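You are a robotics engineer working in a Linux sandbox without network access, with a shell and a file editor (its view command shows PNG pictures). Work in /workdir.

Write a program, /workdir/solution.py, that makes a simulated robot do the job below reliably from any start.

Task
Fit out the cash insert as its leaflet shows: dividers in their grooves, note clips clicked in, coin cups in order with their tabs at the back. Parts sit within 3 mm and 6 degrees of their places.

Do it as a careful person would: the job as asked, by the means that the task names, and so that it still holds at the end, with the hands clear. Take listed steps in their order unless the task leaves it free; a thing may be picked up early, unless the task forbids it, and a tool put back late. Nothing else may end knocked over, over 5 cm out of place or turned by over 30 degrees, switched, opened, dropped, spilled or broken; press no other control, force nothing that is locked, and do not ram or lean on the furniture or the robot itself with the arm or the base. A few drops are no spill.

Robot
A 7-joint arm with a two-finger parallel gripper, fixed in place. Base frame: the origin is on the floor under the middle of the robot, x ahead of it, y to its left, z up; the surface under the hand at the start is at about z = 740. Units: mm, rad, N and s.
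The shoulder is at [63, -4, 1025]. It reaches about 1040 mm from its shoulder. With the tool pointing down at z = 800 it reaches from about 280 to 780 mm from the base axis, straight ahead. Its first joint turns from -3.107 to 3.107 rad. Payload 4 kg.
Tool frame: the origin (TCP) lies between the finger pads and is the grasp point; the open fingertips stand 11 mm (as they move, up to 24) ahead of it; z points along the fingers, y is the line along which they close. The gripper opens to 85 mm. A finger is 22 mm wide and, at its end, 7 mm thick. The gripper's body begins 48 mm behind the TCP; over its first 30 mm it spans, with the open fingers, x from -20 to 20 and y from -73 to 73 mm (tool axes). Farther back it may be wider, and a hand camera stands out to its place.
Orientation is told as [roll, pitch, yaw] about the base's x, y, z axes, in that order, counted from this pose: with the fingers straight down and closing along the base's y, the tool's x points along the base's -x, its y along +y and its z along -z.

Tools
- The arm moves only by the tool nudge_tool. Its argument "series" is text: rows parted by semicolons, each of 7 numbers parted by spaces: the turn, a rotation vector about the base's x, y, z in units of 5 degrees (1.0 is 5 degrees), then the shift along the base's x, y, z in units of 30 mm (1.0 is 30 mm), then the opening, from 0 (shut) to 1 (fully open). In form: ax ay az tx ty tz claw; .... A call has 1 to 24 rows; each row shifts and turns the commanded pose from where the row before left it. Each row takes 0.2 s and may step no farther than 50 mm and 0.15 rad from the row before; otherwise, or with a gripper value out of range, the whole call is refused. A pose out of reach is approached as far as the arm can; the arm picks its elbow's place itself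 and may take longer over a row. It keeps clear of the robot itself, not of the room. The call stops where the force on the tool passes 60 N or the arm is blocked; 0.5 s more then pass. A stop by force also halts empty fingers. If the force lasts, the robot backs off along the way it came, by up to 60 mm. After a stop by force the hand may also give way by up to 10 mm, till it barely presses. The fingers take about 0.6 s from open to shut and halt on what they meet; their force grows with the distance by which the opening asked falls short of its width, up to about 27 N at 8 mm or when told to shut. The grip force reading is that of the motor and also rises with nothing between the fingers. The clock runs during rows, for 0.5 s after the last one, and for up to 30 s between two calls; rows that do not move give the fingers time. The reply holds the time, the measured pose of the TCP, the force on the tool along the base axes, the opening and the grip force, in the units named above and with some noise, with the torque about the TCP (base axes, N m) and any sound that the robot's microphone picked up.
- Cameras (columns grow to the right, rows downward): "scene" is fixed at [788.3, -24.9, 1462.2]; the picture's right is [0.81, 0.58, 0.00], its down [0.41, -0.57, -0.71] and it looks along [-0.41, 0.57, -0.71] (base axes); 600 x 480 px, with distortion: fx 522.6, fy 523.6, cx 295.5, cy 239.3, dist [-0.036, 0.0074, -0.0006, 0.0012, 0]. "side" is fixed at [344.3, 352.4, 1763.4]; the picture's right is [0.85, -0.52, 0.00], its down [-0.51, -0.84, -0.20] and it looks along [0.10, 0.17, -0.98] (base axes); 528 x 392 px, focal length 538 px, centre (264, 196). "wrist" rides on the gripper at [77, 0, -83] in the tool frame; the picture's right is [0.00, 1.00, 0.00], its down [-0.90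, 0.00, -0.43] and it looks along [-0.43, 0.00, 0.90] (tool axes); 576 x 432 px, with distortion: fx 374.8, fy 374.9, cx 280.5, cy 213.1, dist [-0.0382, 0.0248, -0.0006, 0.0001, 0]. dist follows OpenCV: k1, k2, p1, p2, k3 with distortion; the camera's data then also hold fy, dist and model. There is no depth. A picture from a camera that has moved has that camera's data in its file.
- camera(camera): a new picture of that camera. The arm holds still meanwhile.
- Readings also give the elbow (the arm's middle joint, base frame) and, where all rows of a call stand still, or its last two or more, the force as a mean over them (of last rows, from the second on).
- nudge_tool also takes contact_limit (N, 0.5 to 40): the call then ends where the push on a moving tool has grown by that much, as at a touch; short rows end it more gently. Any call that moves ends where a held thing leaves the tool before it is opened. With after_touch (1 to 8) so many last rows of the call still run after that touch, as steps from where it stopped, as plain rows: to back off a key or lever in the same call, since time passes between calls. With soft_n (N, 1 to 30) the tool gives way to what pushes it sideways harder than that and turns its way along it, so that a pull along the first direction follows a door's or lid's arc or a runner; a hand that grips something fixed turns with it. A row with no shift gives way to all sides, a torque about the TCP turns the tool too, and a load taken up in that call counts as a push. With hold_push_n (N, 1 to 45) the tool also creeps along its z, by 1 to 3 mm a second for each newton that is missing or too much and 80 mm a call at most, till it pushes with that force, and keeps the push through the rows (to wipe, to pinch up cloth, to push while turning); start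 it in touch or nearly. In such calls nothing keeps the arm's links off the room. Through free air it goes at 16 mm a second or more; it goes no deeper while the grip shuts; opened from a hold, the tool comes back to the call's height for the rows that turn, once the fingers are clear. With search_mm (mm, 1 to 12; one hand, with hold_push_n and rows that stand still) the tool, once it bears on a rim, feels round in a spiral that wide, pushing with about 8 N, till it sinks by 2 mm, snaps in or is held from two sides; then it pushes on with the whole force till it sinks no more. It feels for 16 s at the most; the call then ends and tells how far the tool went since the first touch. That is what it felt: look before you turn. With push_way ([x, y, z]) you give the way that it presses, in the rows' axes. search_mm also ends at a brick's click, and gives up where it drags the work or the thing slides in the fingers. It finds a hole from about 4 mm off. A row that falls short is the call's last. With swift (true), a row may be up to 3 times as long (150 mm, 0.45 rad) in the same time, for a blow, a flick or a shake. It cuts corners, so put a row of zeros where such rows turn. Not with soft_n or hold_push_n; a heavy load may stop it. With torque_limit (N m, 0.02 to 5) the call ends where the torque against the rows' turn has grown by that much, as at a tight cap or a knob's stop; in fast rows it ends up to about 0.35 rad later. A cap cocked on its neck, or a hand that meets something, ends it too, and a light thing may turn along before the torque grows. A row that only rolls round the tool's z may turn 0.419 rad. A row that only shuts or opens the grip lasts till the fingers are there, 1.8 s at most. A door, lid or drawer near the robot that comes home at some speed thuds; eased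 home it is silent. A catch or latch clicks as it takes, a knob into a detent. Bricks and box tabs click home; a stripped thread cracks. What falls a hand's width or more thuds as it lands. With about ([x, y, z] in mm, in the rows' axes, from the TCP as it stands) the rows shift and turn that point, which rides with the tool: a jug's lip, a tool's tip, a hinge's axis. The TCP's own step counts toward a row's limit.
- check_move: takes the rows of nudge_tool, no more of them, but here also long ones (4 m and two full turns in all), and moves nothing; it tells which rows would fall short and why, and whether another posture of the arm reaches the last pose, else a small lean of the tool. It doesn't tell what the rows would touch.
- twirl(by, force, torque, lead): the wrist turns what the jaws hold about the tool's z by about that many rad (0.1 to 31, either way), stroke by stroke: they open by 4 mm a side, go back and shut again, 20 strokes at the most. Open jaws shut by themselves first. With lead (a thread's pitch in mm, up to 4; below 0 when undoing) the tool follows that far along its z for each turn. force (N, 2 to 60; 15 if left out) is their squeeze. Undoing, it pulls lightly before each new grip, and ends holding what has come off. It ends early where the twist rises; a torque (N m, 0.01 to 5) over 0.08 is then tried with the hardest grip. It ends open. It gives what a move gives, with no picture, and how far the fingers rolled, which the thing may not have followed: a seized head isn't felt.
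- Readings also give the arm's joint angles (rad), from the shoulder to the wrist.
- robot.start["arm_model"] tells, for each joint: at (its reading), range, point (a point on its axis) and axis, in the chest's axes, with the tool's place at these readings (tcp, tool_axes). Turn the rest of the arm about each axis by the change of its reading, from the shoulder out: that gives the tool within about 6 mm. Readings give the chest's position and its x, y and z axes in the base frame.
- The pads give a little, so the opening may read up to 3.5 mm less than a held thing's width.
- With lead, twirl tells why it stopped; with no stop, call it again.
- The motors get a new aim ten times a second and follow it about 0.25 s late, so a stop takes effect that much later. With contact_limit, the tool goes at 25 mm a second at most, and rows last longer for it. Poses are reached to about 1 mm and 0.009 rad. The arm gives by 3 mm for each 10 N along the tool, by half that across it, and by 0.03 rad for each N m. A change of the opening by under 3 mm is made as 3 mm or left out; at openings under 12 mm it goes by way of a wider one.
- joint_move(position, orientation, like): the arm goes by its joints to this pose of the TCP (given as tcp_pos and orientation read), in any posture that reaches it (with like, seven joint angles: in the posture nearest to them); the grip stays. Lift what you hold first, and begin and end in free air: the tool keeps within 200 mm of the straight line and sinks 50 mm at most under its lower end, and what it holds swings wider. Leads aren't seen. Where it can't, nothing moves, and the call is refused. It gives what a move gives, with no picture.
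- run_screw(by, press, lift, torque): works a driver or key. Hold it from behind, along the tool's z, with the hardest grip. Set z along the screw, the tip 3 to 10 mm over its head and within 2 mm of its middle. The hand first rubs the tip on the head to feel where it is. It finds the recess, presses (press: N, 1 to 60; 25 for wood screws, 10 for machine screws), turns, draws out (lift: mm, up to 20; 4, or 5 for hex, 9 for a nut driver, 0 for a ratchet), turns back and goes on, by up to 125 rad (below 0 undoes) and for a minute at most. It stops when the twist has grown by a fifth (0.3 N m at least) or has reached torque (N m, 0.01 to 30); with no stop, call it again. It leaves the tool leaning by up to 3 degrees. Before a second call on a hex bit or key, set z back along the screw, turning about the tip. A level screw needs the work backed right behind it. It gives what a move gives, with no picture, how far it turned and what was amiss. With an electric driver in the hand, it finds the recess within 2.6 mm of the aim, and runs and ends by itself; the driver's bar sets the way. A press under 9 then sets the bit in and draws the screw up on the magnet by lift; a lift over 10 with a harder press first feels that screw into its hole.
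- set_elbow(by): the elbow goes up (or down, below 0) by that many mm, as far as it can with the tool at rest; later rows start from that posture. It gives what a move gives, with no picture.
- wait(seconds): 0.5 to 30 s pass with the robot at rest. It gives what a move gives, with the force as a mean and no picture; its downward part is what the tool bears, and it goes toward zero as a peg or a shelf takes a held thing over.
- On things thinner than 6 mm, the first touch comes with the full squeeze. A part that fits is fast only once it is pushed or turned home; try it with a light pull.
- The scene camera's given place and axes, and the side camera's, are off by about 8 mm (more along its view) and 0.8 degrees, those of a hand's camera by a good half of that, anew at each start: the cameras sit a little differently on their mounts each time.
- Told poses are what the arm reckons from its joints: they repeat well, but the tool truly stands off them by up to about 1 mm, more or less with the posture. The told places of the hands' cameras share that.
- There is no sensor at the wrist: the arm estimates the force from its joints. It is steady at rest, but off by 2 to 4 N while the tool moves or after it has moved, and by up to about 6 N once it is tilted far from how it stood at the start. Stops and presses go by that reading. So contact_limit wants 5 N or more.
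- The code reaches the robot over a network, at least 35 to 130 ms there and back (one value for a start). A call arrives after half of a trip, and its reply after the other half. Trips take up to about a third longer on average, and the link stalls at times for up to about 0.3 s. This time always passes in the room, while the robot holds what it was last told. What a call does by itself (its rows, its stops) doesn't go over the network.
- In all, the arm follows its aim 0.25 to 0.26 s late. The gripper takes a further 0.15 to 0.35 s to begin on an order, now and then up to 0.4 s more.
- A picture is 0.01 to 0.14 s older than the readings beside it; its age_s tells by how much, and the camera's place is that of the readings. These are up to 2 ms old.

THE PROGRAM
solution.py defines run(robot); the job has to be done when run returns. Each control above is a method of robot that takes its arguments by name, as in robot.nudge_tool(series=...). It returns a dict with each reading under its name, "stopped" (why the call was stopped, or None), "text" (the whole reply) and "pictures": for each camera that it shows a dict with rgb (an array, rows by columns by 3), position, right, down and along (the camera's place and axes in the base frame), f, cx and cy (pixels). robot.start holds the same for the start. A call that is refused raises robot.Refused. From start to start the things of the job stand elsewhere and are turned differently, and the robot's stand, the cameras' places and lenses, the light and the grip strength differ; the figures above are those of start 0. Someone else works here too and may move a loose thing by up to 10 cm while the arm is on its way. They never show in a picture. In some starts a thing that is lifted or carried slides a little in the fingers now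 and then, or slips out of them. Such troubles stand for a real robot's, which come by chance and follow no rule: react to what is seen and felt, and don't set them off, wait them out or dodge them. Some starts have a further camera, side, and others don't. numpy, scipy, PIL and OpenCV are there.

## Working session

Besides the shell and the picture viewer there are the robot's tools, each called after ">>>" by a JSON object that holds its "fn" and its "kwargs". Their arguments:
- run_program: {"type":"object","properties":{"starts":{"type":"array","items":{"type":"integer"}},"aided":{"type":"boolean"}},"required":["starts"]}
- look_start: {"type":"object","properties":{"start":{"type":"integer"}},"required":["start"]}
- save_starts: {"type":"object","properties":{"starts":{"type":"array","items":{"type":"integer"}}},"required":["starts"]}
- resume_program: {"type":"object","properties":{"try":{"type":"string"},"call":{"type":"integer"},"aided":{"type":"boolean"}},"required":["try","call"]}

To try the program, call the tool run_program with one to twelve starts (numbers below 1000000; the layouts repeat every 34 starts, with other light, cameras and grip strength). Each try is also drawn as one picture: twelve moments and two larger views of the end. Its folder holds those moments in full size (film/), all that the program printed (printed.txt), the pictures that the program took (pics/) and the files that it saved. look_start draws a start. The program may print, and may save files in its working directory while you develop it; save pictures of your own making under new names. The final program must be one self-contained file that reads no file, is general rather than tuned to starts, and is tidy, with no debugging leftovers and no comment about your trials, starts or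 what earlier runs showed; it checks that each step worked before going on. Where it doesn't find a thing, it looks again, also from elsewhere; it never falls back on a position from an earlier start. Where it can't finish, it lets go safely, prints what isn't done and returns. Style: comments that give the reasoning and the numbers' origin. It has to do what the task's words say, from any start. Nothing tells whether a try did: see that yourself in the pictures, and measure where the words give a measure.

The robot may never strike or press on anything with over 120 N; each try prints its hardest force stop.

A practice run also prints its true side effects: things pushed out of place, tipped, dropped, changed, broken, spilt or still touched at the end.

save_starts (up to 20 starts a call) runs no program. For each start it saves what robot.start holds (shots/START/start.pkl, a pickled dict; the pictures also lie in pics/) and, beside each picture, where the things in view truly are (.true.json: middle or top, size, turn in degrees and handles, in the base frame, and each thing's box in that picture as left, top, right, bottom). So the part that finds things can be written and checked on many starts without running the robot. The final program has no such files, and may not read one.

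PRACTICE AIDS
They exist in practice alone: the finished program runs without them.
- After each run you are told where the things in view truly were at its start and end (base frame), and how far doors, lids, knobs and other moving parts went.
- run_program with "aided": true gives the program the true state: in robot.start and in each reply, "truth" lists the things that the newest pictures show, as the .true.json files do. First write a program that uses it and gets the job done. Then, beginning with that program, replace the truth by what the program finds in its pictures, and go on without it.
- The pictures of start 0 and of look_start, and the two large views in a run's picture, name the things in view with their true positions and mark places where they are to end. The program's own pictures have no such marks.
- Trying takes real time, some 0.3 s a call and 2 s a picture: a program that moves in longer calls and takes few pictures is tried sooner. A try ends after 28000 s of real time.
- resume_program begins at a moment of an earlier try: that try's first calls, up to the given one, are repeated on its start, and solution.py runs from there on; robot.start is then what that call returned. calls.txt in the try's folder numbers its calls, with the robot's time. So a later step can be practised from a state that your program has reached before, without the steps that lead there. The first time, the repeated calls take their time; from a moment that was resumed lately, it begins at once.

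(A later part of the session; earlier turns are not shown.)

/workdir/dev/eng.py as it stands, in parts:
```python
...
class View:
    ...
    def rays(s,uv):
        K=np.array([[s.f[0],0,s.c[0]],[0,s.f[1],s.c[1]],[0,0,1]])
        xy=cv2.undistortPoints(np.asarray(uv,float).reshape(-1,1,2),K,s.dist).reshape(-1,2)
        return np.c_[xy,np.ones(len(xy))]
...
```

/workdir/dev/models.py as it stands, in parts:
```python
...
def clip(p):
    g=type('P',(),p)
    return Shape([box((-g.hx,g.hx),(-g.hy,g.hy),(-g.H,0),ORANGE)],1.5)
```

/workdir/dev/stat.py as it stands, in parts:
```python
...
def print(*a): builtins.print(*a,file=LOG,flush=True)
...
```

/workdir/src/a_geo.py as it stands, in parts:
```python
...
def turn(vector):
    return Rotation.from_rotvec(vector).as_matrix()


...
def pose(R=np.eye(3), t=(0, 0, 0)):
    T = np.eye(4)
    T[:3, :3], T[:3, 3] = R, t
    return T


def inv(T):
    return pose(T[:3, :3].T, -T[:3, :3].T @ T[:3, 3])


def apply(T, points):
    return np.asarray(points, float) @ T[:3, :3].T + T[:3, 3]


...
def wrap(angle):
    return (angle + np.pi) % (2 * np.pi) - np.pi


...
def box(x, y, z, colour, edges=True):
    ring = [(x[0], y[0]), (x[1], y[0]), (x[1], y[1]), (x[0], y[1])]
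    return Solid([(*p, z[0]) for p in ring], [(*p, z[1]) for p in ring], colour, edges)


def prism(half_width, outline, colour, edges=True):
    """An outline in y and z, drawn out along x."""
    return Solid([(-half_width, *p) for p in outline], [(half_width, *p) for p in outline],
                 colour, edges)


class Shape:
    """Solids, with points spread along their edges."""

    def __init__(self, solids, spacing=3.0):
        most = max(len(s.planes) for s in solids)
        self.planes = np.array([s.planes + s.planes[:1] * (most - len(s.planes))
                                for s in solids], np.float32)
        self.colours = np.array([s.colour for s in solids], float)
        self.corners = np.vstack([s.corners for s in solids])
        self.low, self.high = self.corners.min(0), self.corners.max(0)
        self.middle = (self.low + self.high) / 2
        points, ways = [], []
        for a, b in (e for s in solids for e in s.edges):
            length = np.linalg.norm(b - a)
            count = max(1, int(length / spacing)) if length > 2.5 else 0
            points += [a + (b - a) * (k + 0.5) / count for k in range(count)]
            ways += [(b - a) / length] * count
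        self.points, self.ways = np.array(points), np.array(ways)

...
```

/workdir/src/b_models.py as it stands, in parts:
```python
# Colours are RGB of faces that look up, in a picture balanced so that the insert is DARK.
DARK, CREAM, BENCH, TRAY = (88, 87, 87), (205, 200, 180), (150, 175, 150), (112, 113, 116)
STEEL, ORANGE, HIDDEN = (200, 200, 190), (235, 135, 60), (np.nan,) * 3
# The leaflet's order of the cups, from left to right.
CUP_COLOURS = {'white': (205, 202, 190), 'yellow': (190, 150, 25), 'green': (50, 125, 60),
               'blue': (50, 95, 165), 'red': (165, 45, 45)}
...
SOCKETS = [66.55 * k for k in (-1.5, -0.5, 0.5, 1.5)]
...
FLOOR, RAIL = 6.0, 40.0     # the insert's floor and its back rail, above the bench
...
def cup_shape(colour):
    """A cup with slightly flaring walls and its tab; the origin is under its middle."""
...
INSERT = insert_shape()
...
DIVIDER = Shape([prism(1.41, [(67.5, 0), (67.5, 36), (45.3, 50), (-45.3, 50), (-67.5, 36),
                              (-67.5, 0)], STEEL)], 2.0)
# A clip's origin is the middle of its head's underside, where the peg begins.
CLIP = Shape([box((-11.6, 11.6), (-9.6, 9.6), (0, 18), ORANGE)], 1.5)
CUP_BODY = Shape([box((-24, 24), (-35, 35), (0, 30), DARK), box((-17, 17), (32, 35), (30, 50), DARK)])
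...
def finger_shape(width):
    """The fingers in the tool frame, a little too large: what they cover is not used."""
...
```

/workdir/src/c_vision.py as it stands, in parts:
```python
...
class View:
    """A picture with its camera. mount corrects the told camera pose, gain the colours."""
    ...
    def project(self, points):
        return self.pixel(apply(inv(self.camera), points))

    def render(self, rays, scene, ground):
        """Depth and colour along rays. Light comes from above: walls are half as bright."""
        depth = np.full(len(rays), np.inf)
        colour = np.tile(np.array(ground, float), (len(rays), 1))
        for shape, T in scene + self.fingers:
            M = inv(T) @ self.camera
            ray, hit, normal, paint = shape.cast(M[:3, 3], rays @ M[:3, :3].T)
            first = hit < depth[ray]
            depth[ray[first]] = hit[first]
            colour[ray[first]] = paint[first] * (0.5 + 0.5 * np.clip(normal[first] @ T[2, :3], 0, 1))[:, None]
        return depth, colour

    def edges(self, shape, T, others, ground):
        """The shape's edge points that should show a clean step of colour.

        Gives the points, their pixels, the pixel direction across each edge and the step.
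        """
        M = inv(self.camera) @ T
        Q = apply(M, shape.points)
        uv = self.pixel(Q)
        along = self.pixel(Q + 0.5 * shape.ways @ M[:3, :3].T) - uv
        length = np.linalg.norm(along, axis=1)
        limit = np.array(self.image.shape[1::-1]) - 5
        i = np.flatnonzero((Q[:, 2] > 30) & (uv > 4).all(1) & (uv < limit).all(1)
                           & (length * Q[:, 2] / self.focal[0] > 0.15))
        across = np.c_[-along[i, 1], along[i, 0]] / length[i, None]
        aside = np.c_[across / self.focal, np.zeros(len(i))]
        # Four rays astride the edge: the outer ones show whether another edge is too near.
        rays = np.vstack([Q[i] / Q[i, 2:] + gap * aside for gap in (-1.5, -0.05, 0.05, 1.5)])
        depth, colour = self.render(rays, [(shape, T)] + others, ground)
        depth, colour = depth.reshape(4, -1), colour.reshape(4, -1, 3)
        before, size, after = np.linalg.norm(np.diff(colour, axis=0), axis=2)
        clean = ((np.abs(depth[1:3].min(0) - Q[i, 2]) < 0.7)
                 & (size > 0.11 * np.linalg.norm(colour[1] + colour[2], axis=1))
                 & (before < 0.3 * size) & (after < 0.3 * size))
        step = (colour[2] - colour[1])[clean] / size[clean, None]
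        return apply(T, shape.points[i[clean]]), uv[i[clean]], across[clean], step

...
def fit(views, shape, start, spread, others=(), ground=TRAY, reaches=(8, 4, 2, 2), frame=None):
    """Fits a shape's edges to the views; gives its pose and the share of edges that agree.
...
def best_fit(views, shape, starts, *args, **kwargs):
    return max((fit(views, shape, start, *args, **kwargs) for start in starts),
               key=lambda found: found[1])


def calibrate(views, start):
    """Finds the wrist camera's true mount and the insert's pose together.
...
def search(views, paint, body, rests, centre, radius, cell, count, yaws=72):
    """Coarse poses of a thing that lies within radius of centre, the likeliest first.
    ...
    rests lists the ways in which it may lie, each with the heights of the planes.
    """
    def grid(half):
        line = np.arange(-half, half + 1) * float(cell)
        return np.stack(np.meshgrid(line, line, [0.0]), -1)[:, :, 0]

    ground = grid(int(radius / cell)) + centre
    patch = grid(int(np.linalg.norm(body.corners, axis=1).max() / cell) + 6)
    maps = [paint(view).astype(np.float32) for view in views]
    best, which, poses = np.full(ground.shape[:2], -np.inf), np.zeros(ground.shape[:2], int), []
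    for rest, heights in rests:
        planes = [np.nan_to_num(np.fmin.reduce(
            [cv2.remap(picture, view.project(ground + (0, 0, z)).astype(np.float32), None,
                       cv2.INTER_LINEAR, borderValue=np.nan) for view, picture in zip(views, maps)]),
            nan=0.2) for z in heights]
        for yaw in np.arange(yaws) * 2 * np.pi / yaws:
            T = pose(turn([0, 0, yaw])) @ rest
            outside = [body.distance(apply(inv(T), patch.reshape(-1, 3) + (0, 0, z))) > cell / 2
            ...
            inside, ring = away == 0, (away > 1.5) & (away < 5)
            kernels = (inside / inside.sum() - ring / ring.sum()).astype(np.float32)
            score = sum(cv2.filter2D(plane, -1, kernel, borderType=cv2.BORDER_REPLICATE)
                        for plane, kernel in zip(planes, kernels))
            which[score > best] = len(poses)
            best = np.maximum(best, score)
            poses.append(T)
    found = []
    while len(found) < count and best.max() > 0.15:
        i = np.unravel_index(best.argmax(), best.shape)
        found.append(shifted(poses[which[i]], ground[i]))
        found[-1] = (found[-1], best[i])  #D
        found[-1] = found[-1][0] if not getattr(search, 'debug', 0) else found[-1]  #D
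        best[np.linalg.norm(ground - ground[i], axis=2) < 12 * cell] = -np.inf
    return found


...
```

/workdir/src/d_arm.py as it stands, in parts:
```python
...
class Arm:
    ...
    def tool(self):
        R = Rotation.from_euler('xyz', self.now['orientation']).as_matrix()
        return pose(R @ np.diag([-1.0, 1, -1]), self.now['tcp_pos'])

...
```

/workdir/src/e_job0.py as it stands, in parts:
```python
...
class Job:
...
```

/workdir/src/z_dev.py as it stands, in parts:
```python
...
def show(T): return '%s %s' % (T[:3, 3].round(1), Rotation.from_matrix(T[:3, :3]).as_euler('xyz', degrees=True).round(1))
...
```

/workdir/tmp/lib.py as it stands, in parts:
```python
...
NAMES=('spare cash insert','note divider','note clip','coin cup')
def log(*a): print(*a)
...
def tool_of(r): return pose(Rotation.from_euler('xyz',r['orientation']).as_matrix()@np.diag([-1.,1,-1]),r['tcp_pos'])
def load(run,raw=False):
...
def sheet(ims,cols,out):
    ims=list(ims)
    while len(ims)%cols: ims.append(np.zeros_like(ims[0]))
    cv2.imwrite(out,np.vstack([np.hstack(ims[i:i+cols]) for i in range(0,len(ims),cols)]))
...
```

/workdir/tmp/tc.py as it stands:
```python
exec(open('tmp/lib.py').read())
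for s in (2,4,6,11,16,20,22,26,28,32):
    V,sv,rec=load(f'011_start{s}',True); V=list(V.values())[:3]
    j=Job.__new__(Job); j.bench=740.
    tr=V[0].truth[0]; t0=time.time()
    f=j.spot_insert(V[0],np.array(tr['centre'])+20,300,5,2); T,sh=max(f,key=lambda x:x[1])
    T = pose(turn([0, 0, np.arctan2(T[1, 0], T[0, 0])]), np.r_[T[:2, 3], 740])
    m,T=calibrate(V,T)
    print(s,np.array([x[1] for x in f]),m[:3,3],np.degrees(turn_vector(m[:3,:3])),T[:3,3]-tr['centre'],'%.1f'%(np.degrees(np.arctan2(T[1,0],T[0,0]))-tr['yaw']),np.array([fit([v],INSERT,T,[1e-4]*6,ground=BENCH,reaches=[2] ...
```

```bash
cd /workdir; cat runs/011_start2/pics/004_wrist.json | tr -d '\n '; echo; cat >> tmp/lib.py <<'E'
def load_pics(run):
    V=[]
    for f in sorted(glob.glob(f'runs/{run}/pics/*_wrist.png'))[1:]:
        p=json.load(open(f[:-3]+'json')); p['rgb']=cv2.imread(f)[...,::-1].copy(); v=View(p)
        C=pose(np.array([[0,1,0],[-0.9027,0,-0.4302],[-0.4302,0,0.9027]]).T,(77,0,-83))
        v.tool=v.camera@inv(C); v.fingers=[(finger_shape(85),v.tool)]; V.append(v)
    return V
def true0(s):
    L=[t for n in ('scene','side','wrist') for t in json.load(open(f'shots/{s%34}/pics/000_{n}.true.json'))['things'] if t['name'] in NAMES]
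    out=[]
    for t in L:
        if all(t['centre']!=o['centre'] for o in out): out.append(t)
    return out
E
sed -i "s/V,sv,rec=load(f'011_start{s}',True); V=list(V.values())\[:3\]/V=load_pics(f'011_start{s}')[:3]/; s/tr=V\[0\].truth\[0\]/tr=true0(s)[0]/" tmp/tc.py; JOB=e_job0 python3 tmp/tc.py
```

```text
{"position":[404.4,457.3,1189.1],"right":[0.7962,-0.605,-0.0039],"down":[-0.605,-0.7962,0.007],"along":[-0.0074,-0.0032,-1.0],"f":374.8,"cx":280.5,"cy":213.1,"fy":374.9,"dist":[-0.0382,0.0248,-0.0006,0.0001,0],"model":"radial","age_s":0.124}
2 [0.79 0.09] [1.35 0.04 0.28] [0.05 0.64 0.19] [ -0.12   0.33 -20.11] 0.4 [0.79 0.78 0.73] 2.8
4 [0.82 0.24] [-4.51  3.54 -4.21] [ 0.11 -0.11  0.33] [ -0.08  -0.21 -20.24] -0.1 [0.83 0.82 0.83] 2.0
6 [0.85 0.16] [-2.13  2.91 -8.98] [-0.22 -0.35  0.07] [  0.05  -0.49 -20.34] 0.1 [0.88 0.89 0.85] 2.2
11 [0.85 0.14] [ 0.42 -5.04  6.78] [ 0.3   0.31 -0.22] [ -0.34  -0.19 -19.98] 0.4 [0.85 0.81 0.83] 2.5
16 [0.84 0.15] [ 3.92  4.91 -0.11] [ 0.48 -0.    0.13] [ -0.44   0.19 -20.15] -0.1 [0.84 0.82 0.79] 2.0
20 [0.88 0.21] [-1.51  0.31  1.22] [-0.09  0.05  0.27] [  0.17  -0.29 -20.15] 0.4 [0.88 0.83 0.85] 2.4
22 [0.91 0.14] [2.63 2.51 5.87] [-0.11 -0.16 -0.11] [  0.28   1.01 -19.76] -0.5 [0.9  0.84 0.86] 2.0
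26 [0.88 0.27] [-4.16 -1.27 -2.44] [-0.51 -0.16  0.3 ] [ -0.62   0.31 -20.18] 0.3 [0.88 0.8  0.84] 2.4
28 [0.74 0.17] [0.36 4.91 8.63] [-0.45 -0.42 -0.2 ] [ -0.1    0.56 -19.99] -0.2 [0.73 0.77 0.72] 2.1
32 [0.83 0.14] [-2.21  2.32  2.66] [0.05 0.3  0.26] [ -0.76  -0.2  -19.98] -0.4 [0.83 0.8  0.8 ] 2.2
```

```bash
cd /workdir; cat > tmp/prep.py <<'E'
exec(open('tmp/lib.py').read())
D={}
for s in (2,6,11,16,20,22,26,32):
    A=load_pics(f'011_start{s}'); V=A[-7:-4]; S=A[-4:]
    j=Job.__new__(Job); j.bench=740.
    tr=true0(s)[0]
    T=pose(turn([0,0,np.radians(tr['yaw'])]),(*tr['centre'][:2],740))
    m,T=calibrate(V,T)
    rail = apply(T, [(x, y, RAIL) for x in range(-130, 130, 3) for y in (104, 122)])
    seen = [cv2.remap(view.image, view.project(rail[None]).astype(np.float32), None, cv2.INTER_LINEAR, borderMode=cv2.BORDER_REPLICATE)[0] for view in V]
    g=DARK/np.median(np.vstack(seen),axis=0)
    for v in S: v.camera=v.camera@m
    for v in S+V: v.image*=np.float32(g)
    D[s]=(T,V,S)
pickle.dump(D,open('tmp/surv.pkl','wb'))
sheet([cv2.resize(np.clip(v.image*0.9,0,255).astype(np.uint8)[...,::-1],None,fx=0.75,fy=0.75,interpolation=cv2.INTER_AREA) for s in (2,11,20,26) for v in D[s][2]],4,'tmp/a.png')
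E
JOB=e_job0 python3 tmp/prep.py
```

```text
(no output)
```

View /workdir/tmp/a.png

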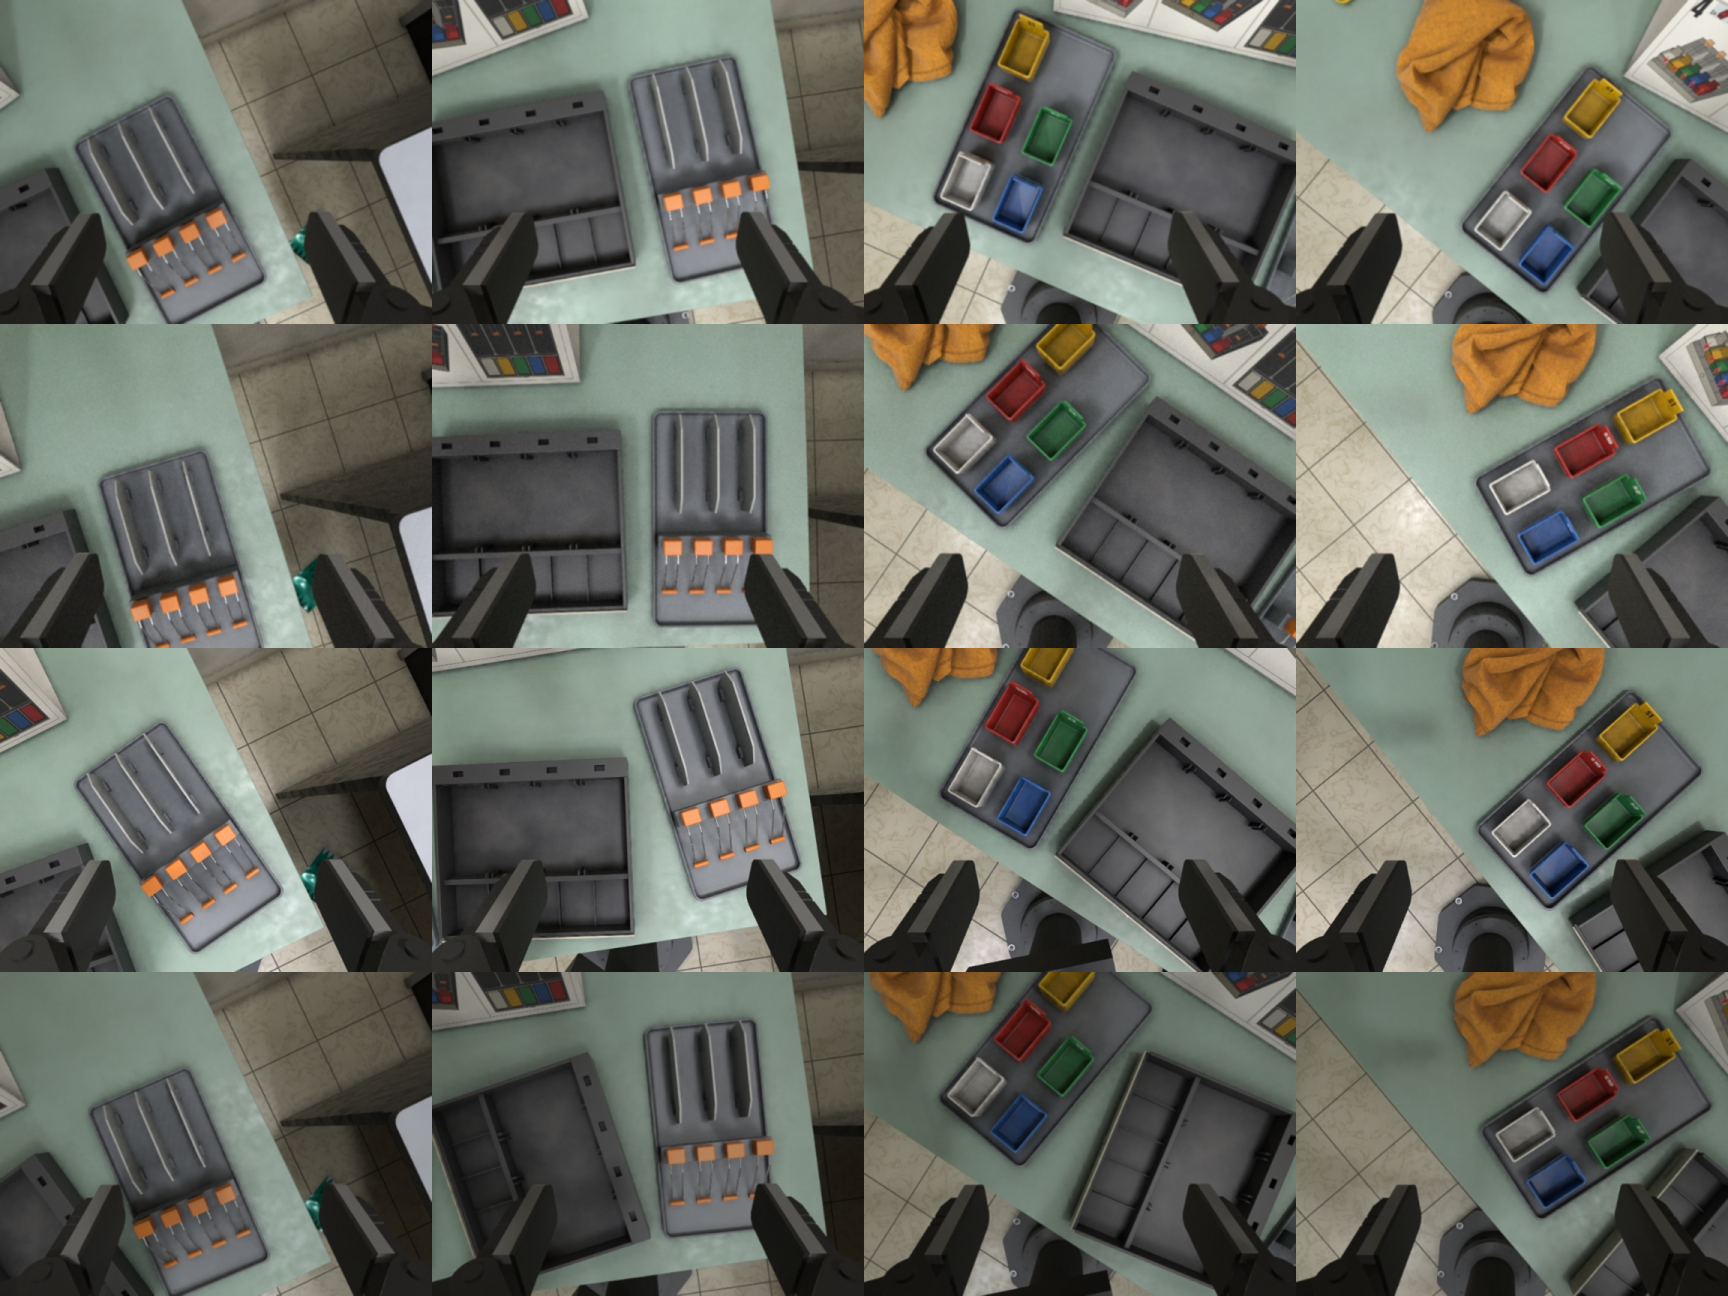

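```bash
cd /workdir; cat > tmp/col.py <<'E'
exec(open('tmp/lib.py').read())
D=pickle.load(open('tmp/surv.pkl','rb'))
def samp(v,P):
    uv=v.project(P[None]).astype(np.float32); return cv2.remap(v.image,uv,None,cv2.INTER_LINEAR)[0]
def hs(c):
    l=np.log(c+10); a=(l[...,0]-l[...,1])/2**.5; b=(l[...,0]+l[...,1]-2*l[...,2])/6**.5
    return np.degrees(np.arctan2(b,a)),np.hypot(a,b),c.mean(-1)
R={}
for s,(I,V,S) in D.items():
    tr=true0(s); tp=lambda t,z:pose(turn([0,0,np.radians(t['yaw'])]),(*t['centre'][:2],z))
    cups=[t for t in tr if 'cup' in t['name']]
    g=lambda xs,ys,z:np.array([(x,y,z) for x in xs for y in ys],float)
    if len(cups)==5:
      for n,t in zip(CUP_COLOURS,cups): R.setdefault(n,[]).append(samp(S[2],apply(tp(t,744),g(range(-20,21,4),range(-30,31,4),30))))
    t=[t for t in tr if 'clip' in t['name']][1]; R.setdefault('head',[]).append(samp(S[1],apply(tp(t,740),g(range(-8,9,2),range(28,42,2),56))))
    R.setdefault('tray',[]).append(samp(S[1],apply(tp(t,740),g(range(-28,29,2),range(-75,-60,2),4))))
    R.setdefault('bench',[]).append(samp(V[0],apply(I,g(range(-100,100,5),range(150,170,4),0))))
    t=[t for t in tr if 'divider' in t['name']][1]; c=samp(S[1],apply(tp(t,744),g(np.arange(-3,3.1,.5),range(-40,41,4),50))).reshape(13,-1,3); R.setdefault('div',[]).append(c[c.mean((1,2)).argmax()])
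for n,L in R.items():
    print(n,np.median(np.vstack(L),0).round(),' '.join('h%d±%d s%.2f v%d'%(np.median(h),np.std(wrap(np.radians(h-np.median(h))))*57,np.percentile(s,50),np.median(v)) for h,s,v in map(hs,L)))
E
JOB=e_job0 python3 tmp/col.py
cat > tmp/c2.py <<'E'
import pickle,cv2,numpy as np
L=pickle.load(open('runs/008_start0/log.pkl','rb'))
print([(i,l['tag']) for i,(l,r) in enumerate(L) if 'clip' in l['tag']][:10])
ims=[L[i][1]['pictures']['wrist']['rgb'][...,::-1] for i,(l,r) in enumerate(L) if 'clip' in l['tag']]
cv2.imwrite('tmp/a.png',np.vstack([np.hstack([ims[0],ims[1],ims[4]]),np.hstack([ims[7],L[-1][1]['pictures']['wrist']['rgb'][...,::-1],ims[-1]])]))
E
python3 tmp/c2.py
```

```text
white [122. 119. 114.] h73±4 s0.03 v144 h68±6 s0.04 v147 h70±7 s0.04 v140 h70±11 s0.05 v92 h68±5 s0.04 v127 h89±30 s0.05 v32 h75±2 s0.05 v108 h68±10 s0.04 v135
yellow [124.  92.  20.] h79±1 s1.01 v87 h79±1 s1.01 v95 h79±22 s1.04 v82 h79±1 s1.02 v72 h79±38 s1.03 v71 h79±1 s0.98 v89 h78±38 s0.97 v53 h79±1 s1.04 v81
green [44. 82. 53.] h165±3 s0.35 v69 h166±3 s0.33 v69 h165±3 s0.36 v59 h164±2 s0.34 v56 h166±4 s0.43 v59 h165±3 s0.31 v75 h163±4 s0.41 v45 h165±4 s0.36 v64
blue [ 45.  65. 104.] h-112±4 s0.41 v92 h-112±5 s0.41 v91 h-112±4 s0.41 v85 h-113±5 s0.42 v70 h-116±2 s0.59 v72 h-115±5 s0.46 v74 h-116±2 s0.55 v53 h-112±4 s0.41 v91
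red [101.  34.  30.] h33±2 s0.68 v62 h33±2 s0.66 v68 h33±2 s0.75 v58 h33±2 s0.71 v51 h34±1 s0.85 v58 h33±2 s0.63 v63 h35±1 s0.84 v43 h33±2 s0.71 v57
head [273. 178. 115.] h60±0 s0.56 v192 h58±0 s0.58 v195 h58±0 s0.52 v189 h59±0 s0.59 v140 h58±0 s0.52 v200 h59±0 s0.57 v178 h60±0 s0.45 v149 h60±0 s0.62 v191
tray [157. 160. 166.] h-111±2 s0.04 v166 h-109±3 s0.04 v163 h-111±7 s0.04 v157 h-109±41 s0.02 v121 h-105±3 s0.03 v173 h-114±68 s0.04 v149 h-117±3 s0.04 v133 h-111±8 s0.04 v172
bench [134. 150. 137.] h160±5 s0.09 v137 h158±4 s0.09 v150 h159±5 s0.09 v162 h160±7 s0.07 v132 h161±3 s0.08 v159 h167±22 s0.09 v127 h168±10 s0.06 v137 h157±6 s0.09 v142
div [200. 200. 198.] h-114±47 s0.00 v204 h58±12 s0.01 v219 h95±43 s0.01 v203 h82±5 s0.02 v146 h45±12 s0.01 v216 h115±42 s0.01 v192 h138±15 s0.01 v162 h66±17 s0.01 v194
[(24, 'far clip'), (25, 'near clip'), (26, 'grasp clip'), (27, 'lifted clip'), (28, 'hover clip'), (29, 'touch clip'), (30, 'seated clip'), (31, 'after clip'), (32, 'far clip'), (33, 'near clip')]
```

View /workdir/tmp/a.png

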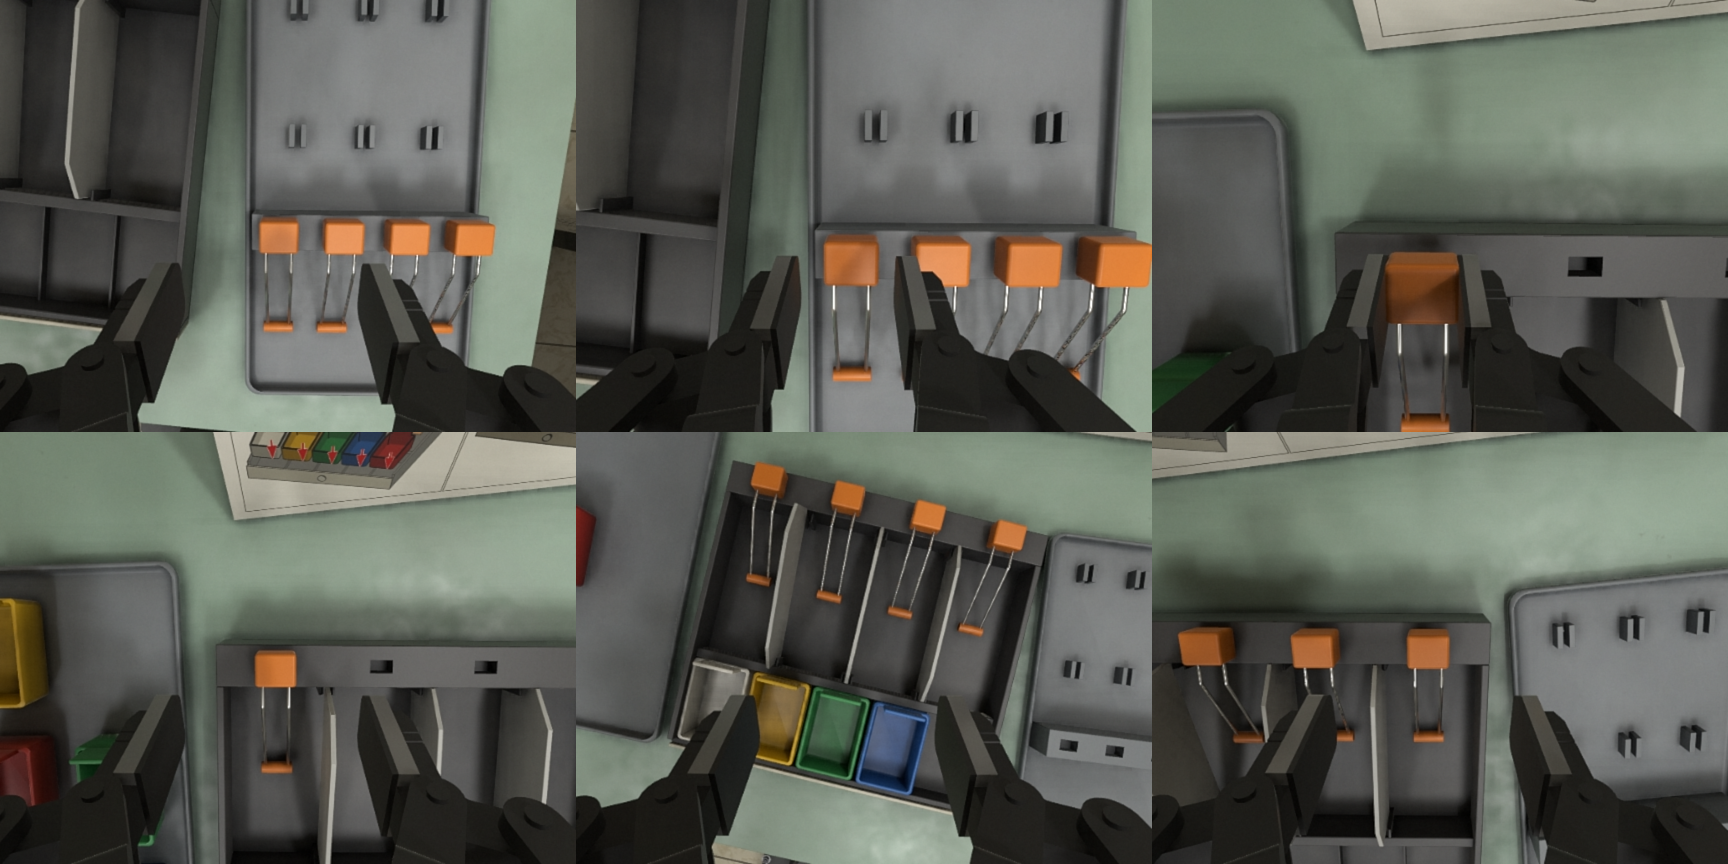

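```bash
cd /workdir; python3 - <<'E'
s=open('src/a_geo.py').read()
s=s.replace('''    """Solids, with points spread along their edges."""

    def __init__(self, solids, spacing=3.0):
''','''    """Solids, with points spread along their edges.

    Light comes from above, so walls are darker than tops by the share that shade tells.
    """

    def __init__(self, solids, spacing=3.0, shade=0.5):
        self.shade = shade
''')
open('src/a_geo.py','w').write(s)
s=open('src/c_vision.py').read()
s=s.replace('''        """Depth and colour along rays. Light comes from above: walls are half as bright."""''','''        """Depth and colour along rays."""''')
s=s.replace('''            colour[ray[first]] = paint[first] * (0.5 + 0.5 * np.clip(normal[first] @ T[2, :3], 0, 1))[:, None]
''','''            steep = 1 - np.clip(normal[first] @ T[2, :3], 0, 1)
            colour[ray[first]] = paint[first] * (1 - shape.shade * steep)[:, None]
''')
open('src/c_vision.py','w').write(s)
s=open('src/b_models.py').read()
s=s.replace("(150, 175, 150), (112, 113, 116)","(135, 155, 138), (122, 124, 128)").replace("(200, 200, 190), (235, 135, 60)","(205, 205, 200), (220, 125, 60)")
open('src/b_models.py','w').write(s)
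E
cat > tmp/l8.py <<'E'
exec(open('tmp/lib.py').read())
L=pickle.load(open('runs/008_start0/log.pkl','rb')); V=[]
for l,r in L:
    v=View(r['pictures']['wrist'],l['X'],1.0,[(finger_shape(l['grip_width']),tool_of(l))]); v.tool=tool_of(l); v.tag=l['tag']; v.w=l['grip_width']
    v.truth=[t for t in r['truth'] if t['name'] in NAMES]; V.append(v)
I0=pose(turn([0,0,np.radians(-46)]),(408,531,740))
E
cat > tmp/c3.py <<'E'
exec(open('tmp/l8.py').read())
def rounded(y,z,c): return [(y[0]+c,z[0]),(y[1]-c,z[0]),(y[1],z[0]+c),(y[1],z[1]-c),(y[1]-c,z[1]),(y[0]+c,z[1]),(y[0],z[1]-c),(y[0],z[0]+c)]
A=[v for v in V if v.tag=='after clip'][-2:]+[V[-1]]+[v for v in V if v.tag=='after cup'][:3]
for v in A:
    I,s=fit([v],INSERT,I0,(3,3,3,.005,.005,.01),ground=BENCH); v.camera=I0@inv(I)@v.camera; v.fingers=[(v.fingers[0][0],I0@inv(I)@v.tool)]; print(v.tag,s)
for hw,r in ((12,4),(12,3.5),(11.5,3.5),(12,3),(12.5,3.5),(12,4.5)):
    S=Shape([prism(hw,rounded((-r,r),(-r,r),r*.586),ORANGE)],1.5,0)
    o=[fit(A,S,I0@pose(t=(x,113.2-78,14)),(2,3,3,1e-4,1e-4,1e-4),[(INSERT,I0)]) for x in SOCKETS[:3]]
    print(hw,r,[((inv(I0)@T)[:3,3]-(x,113.2,40)).round(1) for (T,s),x in zip(o,SOCKETS)],np.mean([s for T,s in o]).round(3))
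for hw,hy,H,c in ((11.6,9.6,18,.1),(12,10,18,1.2),(11.7,10,18,1.2),(11.7,10,18,.7),(11.4,10,18,1.2),(11.7,10,17,1.2),(11.7,10,19,1.2),(11.7,9.5,18,1.2),(11.7,10.5,18,1.2),(11.7,10,18,2)):
    S=Shape([prism(hw,rounded((-hy,hy),(0,H),c),ORANGE)],1.5,0)
    o=[fit(A,S,I0@pose(t=(x,113.2,40)),(2,3,3,1e-4,1e-4,1e-4),[(INSERT,I0)]) for x in SOCKETS[:3]]
    print(hw,hy,H,c,[((inv(I0)@T)[:3,3]-(x,113.2,40)).round(1) for (T,s),x in zip(o,SOCKETS)],np.mean([s for T,s in o]).round(3))
E
JOB=e_job0 python3 tmp/c3.py
```

```text
after clip 0.5748618830905654
after clip 0.5901018921471199
end 0.6253546892659966
after cup 0.758990219372049
after cup 0.6043453858907185
after cup 0.6662520962546854
12 4 [array([  1.9, -78.2, -25.2]), array([ -1.4, -77.9, -25.7]), array([ -1.8, -76.5, -27.6])] 0.43
12 3.5 [array([  1.9, -78.5, -24.2]), array([ -1.4, -78.4, -24.5]), array([ -1.7, -77. , -27.4])] 0.578
11.5 3.5 [array([  1.3, -78.5, -24.2]), array([ -0.9, -78.4, -24.4]), array([ -1. , -77. , -27.4])] 0.603
12 3 [array([ -0. , -79.1, -23.6]), array([ -0. , -78.7, -25.1]), array([  0. , -77.3, -26.7])] 0.511
12.5 3.5 [array([  2.4, -78.5, -24.2]), array([ -2. , -78.4, -24.5]), array([ -2.2, -77. , -27.4])] 0.559
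12 4.5 [array([  2. , -77.5, -25. ]), array([ -1.6, -77.3, -24.6]), array([ -1.9, -75.9, -27.5])] 0.35
11.6 9.6 18 0.1 [array([-0.1,  0.2, -0.8]), array([ 0. ,  0.2, -0.8]), array([-0.1, -0. ,  1.3])] 0.716
12 10 18 1.2 [array([ 0.6,  0.3, -0.3]), array([ 0.2,  0.3, -0.6]), array([-0.3, -0. ,  1.4])] 0.625
11.7 10 18 1.2 [array([ 0.3,  0.3, -0.3]), array([ 0.1,  0.3, -0.5]), array([-0.1, -0. ,  1.4])] 0.676
11.7 10 18 0.7 [array([ 0.2,  0.2, -0.6]), array([ 0. ,  0.2, -1.1]), array([-0.1, -0. ,  1.4])] 0.639
11.4 10 18 1.2 [array([-0. ,  0.2, -0.3]), array([ 0.1,  0.3, -0.3]), array([-0. , -0. ,  1.5])] 0.708
11.7 10 17 1.2 [array([0. , 0.2, 0.4]), array([-0. ,  0.3,  0.3]), array([-0.1, -0.1,  2.1])] 0.704
11.7 10 19 1.2 [array([ 0.3,  0.2, -1.2]), array([ 0.1,  0.2, -1.8]), array([-0.2, -0. ,  0.8])] 0.629
11.7 9.5 18 1.2 [array([ 0.1,  0.3, -0.3]), array([ 0.1,  0.4, -0.4]), array([-0.1, -0.1,  1.6])] 0.641
11.7 10.5 18 1.2 [array([ 0.1,  0.5, -0.8]), array([ 0.2, -0.3, -0.6]), array([-0.1, -0.2,  1.1])] 0.495
11.7 10 18 2 [array([ 0.1,  0.2, -0.2]), array([ 0.1,  0.2, -0.5]), array([-0.1, -0.1,  1.5])] 0.66
```

```bash
cd /workdir; python3 - <<'E'
s=open('tmp/c3.py').read()
s=s.replace("((12,4),(12,3.5),(11.5,3.5),(12,3),(12.5,3.5),(12,4.5))","((10.2,3.5),(10.5,3.5),(10.8,3.5),(10.5,3.2),(10.5,3.8))")
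s=s.replace("((11.6,9.6,18,.1),(12,10,18,1.2),(11.7,10,18,1.2),(11.7,10,18,.7),(11.4,10,18,1.2),(11.7,10,17,1.2),(11.7,10,19,1.2),(11.7,9.5,18,1.2),(11.7,10.5,18,1.2),(11.7,10,18,2))","((11.4,9.8,18,1),(11.4,9.8,17.5,1),(11.5,9.7,17.5,.5),(11.2,9.8,17.5,1))")
s+='''
S=Shape([prism(11.4,rounded((-9.8,9.8),(0,17.5),1),ORANGE),prism(10.5,rounded((-82,-75),(-28,-21),2.05),ORANGE)],1.5,0)
for v in V:
    if 'clip' in v.tag and v.tag.split()[0] in ('near','grasp','lifted','hover','seated'):
        if v.tag[0]=='n':
            k=int(np.argmin([np.linalg.norm(np.array(t['centre'])[:2]-v.tool[:2,3]) for t in v.truth if 'clip' in t['name']])); t=[t for t in v.truth if 'clip' in t['name']][k]
            T=pose(turn([0,0,np.radians(t['yaw'])]),(*t['centre'][:2],740))@pose(turn([.05,0,0]),(0,35,38.3))
            T,s=fit([v],S,T,(2,2,1,.03,.01,.03)); H=None
        else:
            if H is None: H=inv(v.tool)@T
            T,s=fit([v],S,v.tool@H,(1,1,2,.05,.005,.01),ground=DARK if v.tag[0] in 'hs' else TRAY)
        print(v.tag,show(T),round(s,2),(inv(v.tool)@T)[:3,3].round(1))
'''
open('tmp/c3.py','w').write(s)
E
JOB=e_job0 python3 tmp/c3.py | tail -n +7
```

```text
10.2 3.5 [array([  0.4, -78.6, -23.8]), array([  0.1, -78.4, -24. ]), array([  0.1, -77. , -27.4])] 0.645
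10.5 3.5 [array([  0.5, -78.5, -24.1]), array([ -0.1, -78.4, -24.4]), array([ -0.3, -77. , -27.3])] 0.648
10.8 3.5 [array([  0.6, -78.5, -24.3]), array([ -0.1, -78.3, -24.8]), array([ -0.5, -77. , -27.4])] 0.652
10.5 3.2 [array([  0.5, -78.7, -23.7]), array([ -0. , -78.5, -24.4]), array([ -0.4, -77.2, -26.8])] 0.582
10.5 3.8 [array([  0.6, -78.4, -24.3]), array([ -0.2, -78.1, -25.3]), array([ -0.4, -76.9, -27.7])] 0.582
11.4 9.8 18 1 [array([-0.1,  0.3, -0.3]), array([ 0.1,  0.3, -0.3]), array([-0. , -0.1,  1.5])] 0.727
11.4 9.8 17.5 1 [array([-0.1,  0.2,  0.1]), array([0. , 0.3, 0.1]), array([-0. , -0.1,  1.9])] 0.732
11.5 9.7 17.5 0.5 [array([-0.1,  0.3, -0. ]), array([-0. ,  0.3, -0.1]), array([-0. , -0.1,  1.8])] 0.728
11.2 9.8 17.5 1 [array([-0.1,  0.2,  0.1]), array([0.1, 0.3, 0.1]), array([ 0. , -0.1,  1.9])] 0.705
near clip [514.9 358.1 779. ] [  4.2  -0.  -40.4] 0.57 [-18.3   0.9  68.7]
grasp clip [514.9 357.7 778.4] [  2.1  -0.  -40.3] 0.46 [-3.1  0.  27.2]
lifted clip [515.5 357.9 852.2] [  3.4  -0.  -40.2] 0.48 [-3.9  0.4 29.1]
hover clip [422.6 681.8 802.1] [  2.5   0.1 -46.2] 0.62 [-2.3  0.3 26.5]
seated clip [421.8 681.8 780.1] [  2.8   0.1 -46.4] 0.55 [-3.2 -0.8 27.1]
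near clip [545.8 331.3 779.2] [  4.3   0.1 -38.7] 0.54 [-12.3   0.2  69.2]
grasp clip [546.1 331.2 779.6] [  4.3   0.1 -38.6] 0.51 [-4.4 -0.2 35.1]
lifted clip [545.6 330.9 854.2] [  4.4   0.2 -38.8] 0.43 [-4.6 -0.  35.1]
hover clip [468.3 633.9 802.1] [  3.    0.1 -46.6] 0.61 [-4.2  0.1 35.1]
seated clip [468.  633.1 781.2] [  1.1   0.2 -46.6] 0.61 [-4.8 -0.1 34.6]
near clip [574.7 305.  779.5] [  4.3   0.  -39.1] 0.57 [-12.6   0.5  69.6]
grasp clip [575.2 305.1 780.1] [  2.9   0.  -39.2] 0.37 [-1.2  0.7 25.4]
lifted clip [575.1 305.2 855.1] [  5.3   0.1 -39.2] 0.43 [-1.2  0.7 25.8]
hover clip [514.1 585.9 801.5] [  0.1   0.1 -46.4] 0.45 [-1.1  0.5 24.9]
seated clip [513.9 585.  782.6] [  1.7   0.  -46.6] 0.55 [-1.2  0.1 25.9]
near clip [605.5 279.  779.3] [  4.3   0.  -39.9] 0.58 [-13.3   0.3  69.7]
grasp clip [605.5 279.3 779.8] [  4.4   0.  -39.9] 0.5 [-1.2  0.6 26.3]
lifted clip [605.2 278.8 852.5] [  3.7   0.1 -39.8] 0.4 [-2.8  0.8 28.4]
hover clip [559.8 536.6 800.2] [  1.2   0.1 -46.7] 0.53 [-1.1  0.6 26.6]
seated clip [560.  536.2 782.6] [  1.5   0.3 -46.8] 0.51 [-1.6  0.5 26.5]
```

```bash
cd /workdir; python3 - <<'E'
s=open('src/a_geo.py').read()
s=s.replace("count = max(1, int(length / spacing)) if length > 2.5 else 0","count = max(int(5 / spacing), int(length / spacing)) if length > 2.5 else 0")
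s=s.replace('''class Shape:
''','''def rounded(y, z, cut):
    """A rectangle with its corners cut."""
    return [(y[0] + cut, z[0]), (y[1] - cut, z[0]), (y[1], z[0] + cut), (y[1], z[1] - cut),
            (y[1] - cut, z[1]), (y[0] + cut, z[1]), (y[0], z[1] - cut), (y[0], z[0] + cut)]


class Shape:
''')
open('src/a_geo.py','w').write(s)
s=open('src/b_models.py').read()
s=s.replace('''CLIP = Shape([box((-11.6, 11.6), (-9.6, 9.6), (0, 18), ORANGE)], 1.5)''','''# Only the outlines of its head and roller are used: the wires glint, and the edges are round.
CLIP = Shape([prism(11.4, rounded((-9.8, 9.8), (0, 17.5), 1), ORANGE),
              prism(10.5, rounded((-81.8, -74.8), (-29, -22), 2), ORANGE)], 1.5, shade=0)''')
s=s.replace("(-67.5, 0)], STEEL)], 2.0)","(-67.5, 0)], STEEL)], 1.6)")
open('src/b_models.py','w').write(s)
s=open('src/c_vision.py').read()
s=s.replace('''    maps = [paint(view).astype(np.float32) for view in views]
''','''    maps = [view.without_fingers(paint(view)) for view in views]
''')
s=s.replace('''    def edges(self''','''    def without_fingers(self, picture):
        """A map of this view's size with NaN where the fingers are in the way."""
        rows, columns = np.mgrid[2:picture.shape[0]:4, 2:picture.shape[1]:4]
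        rays = np.c_[(np.c_[columns.ravel(), rows.ravel()] - self.centre) / self.focal + 1e-6,
                     np.ones(rows.size)]
        depth = self.render(rays, [], BENCH)[0].reshape(rows.shape)
        covered = cv2.resize(np.isfinite(depth).astype(np.float32), picture.shape[::-1]) > 0
        return np.where(covered, np.nan, picture).astype(np.float32)

    def edges(self''')
s=s.replace("best.max() > 0.15","best.max() > 0.06")
s+='''

def paleness(view):
    """Steel and white are bright even in their weakest colour; thin rims are widened a little."""
    least = cv2.dilate(view.image.min(2), np.ones((2, 2)))
    return np.clip(np.log(least / 70 + 1e-3) / 1.2, 0, 1)


def hue_of(degrees, saturation):
    """A map of one hue. Ratios of the colours are used, as they don't change with the light."""
    def paint(view):
        r, g, b = np.log(view.image + 10).transpose(2, 0, 1)
        tint = (r - g) / 2 ** 0.5 + 1j * (r + g - 2 * b) / 6 ** 0.5
        off = np.angle(tint * np.exp(-1j * np.radians(degrees))) / np.radians(14)
        return np.clip(3 * np.abs(tint) / saturation - 1, 0, 1) * np.exp(-off ** 4)
    return paint
'''
open('src/c_vision.py','w').write(s)
E
cat > tmp/ts.py <<'E'
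exec(open('tmp/lib.py').read())
D=pickle.load(open('tmp/surv.pkl','rb')); search.debug=1
HUES={'yellow':(79,1.0),'green':(165,.35),'blue':(-113,.42),'red':(33,.68)}
K=[('divider',DIVIDER,DIVIDER,paleness,(pose(t=(0,0,4)),[53]),6),('clip',CLIP,CLIP,hue_of(59,.55),(pose(turn([.055,0,0]),(0,0,38.8)),[54,10]),8)]
for n,c in CUP_COLOURS.items():
    sh=cup_shape(c); K.append(('cup '+n,sh,sh if n=='white' else CUP_BODY,paleness if n=='white' else hue_of(*HUES[n]),(pose(t=(0,0,4)),[33]),3))
for s,(I,V,S) in D.items():
    tr=true0(s); print('S',s); 
    for name,shape,body,paint,rest,cnt in K:
        t0=time.time(); c=search(S,paint,body,[rest],I[:3,3],520,2,cnt); t1=time.time(); o=''
        for T,sc in c:
            T2,sh=best_fit(S,shape,[T,T@pose(turn([0,0,np.pi]))] if 'cup' in name else [T],(4,4,1,.02,.02,.06),[(INSERT,I)],reaches=(6,3,2,2))
            m=apply(T2,shape.middle); tt=[t for t in tr if name.split()[0] in t['name']]; d=[np.linalg.norm(m[:2]-t['centre'][:2]) for t in tt]; k=np.argmin(d)
            o+=' | %.2f %.2f '%(sc,sh)+('d%.0f y%.0f'%(d[k],(np.degrees(np.arctan2(T2[1,0],T2[0,0]))-tt[k]['yaw']+90)%(180 if name=='divider' else 360)-90) if d[k]<15 else '--')
        print(' ',name[-6:],'%.1f %.1f'%(t1-t0,time.time()-t1),o)
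    if s>=int(sys.argv[1]): break
E
JOB=e_job0 python3 tmp/ts.py 11
```

```text
S 2Traceback (most recent call last):
  File "/workdir/tmp/ts.py", line 10, in <module>
    t0=time.time(); c=search(S,paint,body,[rest],I[:3,3],520,2,cnt); t1=time.time(); o=''
                      ~~~~~~^^^^^^^^^^^^^^^^^^^^^^^^^^^^^^^^^^^^^^^
  File "c_vision", line 199, in search
  File "c_vision", line 49, in without_fingers
  File "c_vision", line 41, in render
AttributeError: 'Shape' object has no attribute 'shade'
```

```bash
cd /workdir; JOB=e_job0 python3 tmp/prep.py; JOB=e_job0 python3 tmp/ts.py 11
```

```text
S 2
  ivider 1.0 0.2  | 0.50 0.79 d2 y-1 | 0.49 0.68 d9 y-0 | 0.48 0.88 d1 y-1 | 0.48 0.86 d0 y-1 | 0.47 0.35 -- | 0.47 0.89 d1 y-1
  clip 2.2 0.2  | 0.93 0.53 d1 y0 | 0.92 0.55 d0 y-1 | 0.92 0.55 d1 y-0 | 0.91 0.61 d0 y-1 | 0.34 0.12 d13 y221 | 0.33 0.18 -- | 0.32 0.36 -- | 0.32 0.04 --
   white 0.9 0.2  | 0.54 0.66 d1 y0 | 0.29 0.23 -- | 0.26 0.35 --
  yellow 0.9 0.3  | 0.89 0.55 d1 y0 | 0.56 0.28 -- | 0.51 0.31 --
   green 0.9 0.2  | 0.95 0.50 d3 y0 | 0.50 0.28 -- | 0.45 0.26 --
  p blue 0.9 0.3  | 0.93 0.50 d0 y0 | 0.46 0.25 -- | 0.45 0.27 --
  up red 0.9 0.3  | 0.98 0.52 d1 y180 | 0.50 0.27 -- | 0.47 0.32 --
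S 6
  ivider 1.0 0.2  | 0.56 0.94 d1 y0 | 0.55 0.94 d1 y0 | 0.53 0.94 d1 y0 | 0.48 0.85 d3 y0 | 0.47 0.79 d4 y0 | 0.47 0.40 --
  clip 2.2 0.2  | 0.94 0.57 d1 y-0 | 0.94 0.63 d0 y0 | 0.93 0.62 d1 y-0 | 0.92 0.65 d1 y-0 | 0.37 0.18 -- | 0.35 0.03 -- | 0.31 0.13 -- | 0.31 0.45 --
   white 0.9 0.2  | 0.54 0.75 d1 y-0 | 0.27 0.29 -- | 0.27 0.39 --
  yellow 0.9 0.3  | 0.89 0.69 d1 y-0 | 0.53 0.38 -- | 0.51 0.33 --
   green 1.0 0.3  | 0.93 0.59 d2 y-0 | 0.50 0.30 -- | 0.43 0.30 --
  p blue 1.0 0.3  | 0.91 0.64 d2 y-0 | 0.45 0.34 -- | 0.43 0.33 --
  up red 0.9 0.3  | 0.97 0.60 d1 y-0 | 0.49 0.33 -- | 0.48 0.39 --
S 11
  ivider 1.1 0.2  | 0.54 0.87 d1 y-1 | 0.52 0.66 d11 y-1 | 0.49 0.93 d1 y-1 | 0.49 0.86 d1 y-1 | 0.48 0.39 -- | 0.48 0.92 d0 y-1
  clip 2.4 0.2  | 0.93 0.64 d0 y0 | 0.91 0.53 d1 y-1 | 0.91 0.57 d1 y-1 | 0.90 0.62 d1 y-1 | 0.34 0.19 -- | 0.33 0.13 -- | 0.30 0.22 -- | 0.29 0.14 --
   white 1.0 0.3  | 0.57 0.71 d0 y-0 | 0.26 0.37 -- | 0.25 0.15 --
  yellow 1.0 0.3  | 0.86 0.57 d1 y-0 | 0.60 0.28 -- | 0.50 0.33 --
   green 1.0 0.3  | 0.93 0.52 d0 y-0 | 0.48 0.26 -- | 0.47 0.25 --
  p blue 1.0 0.3  | 0.92 0.55 d0 y-0 | 0.45 0.29 -- | 0.45 0.36 --
  up red 0.9 0.3  | 0.96 0.48 d0 y-0 | 0.49 0.25 -- | 0.48 0.30 --
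```

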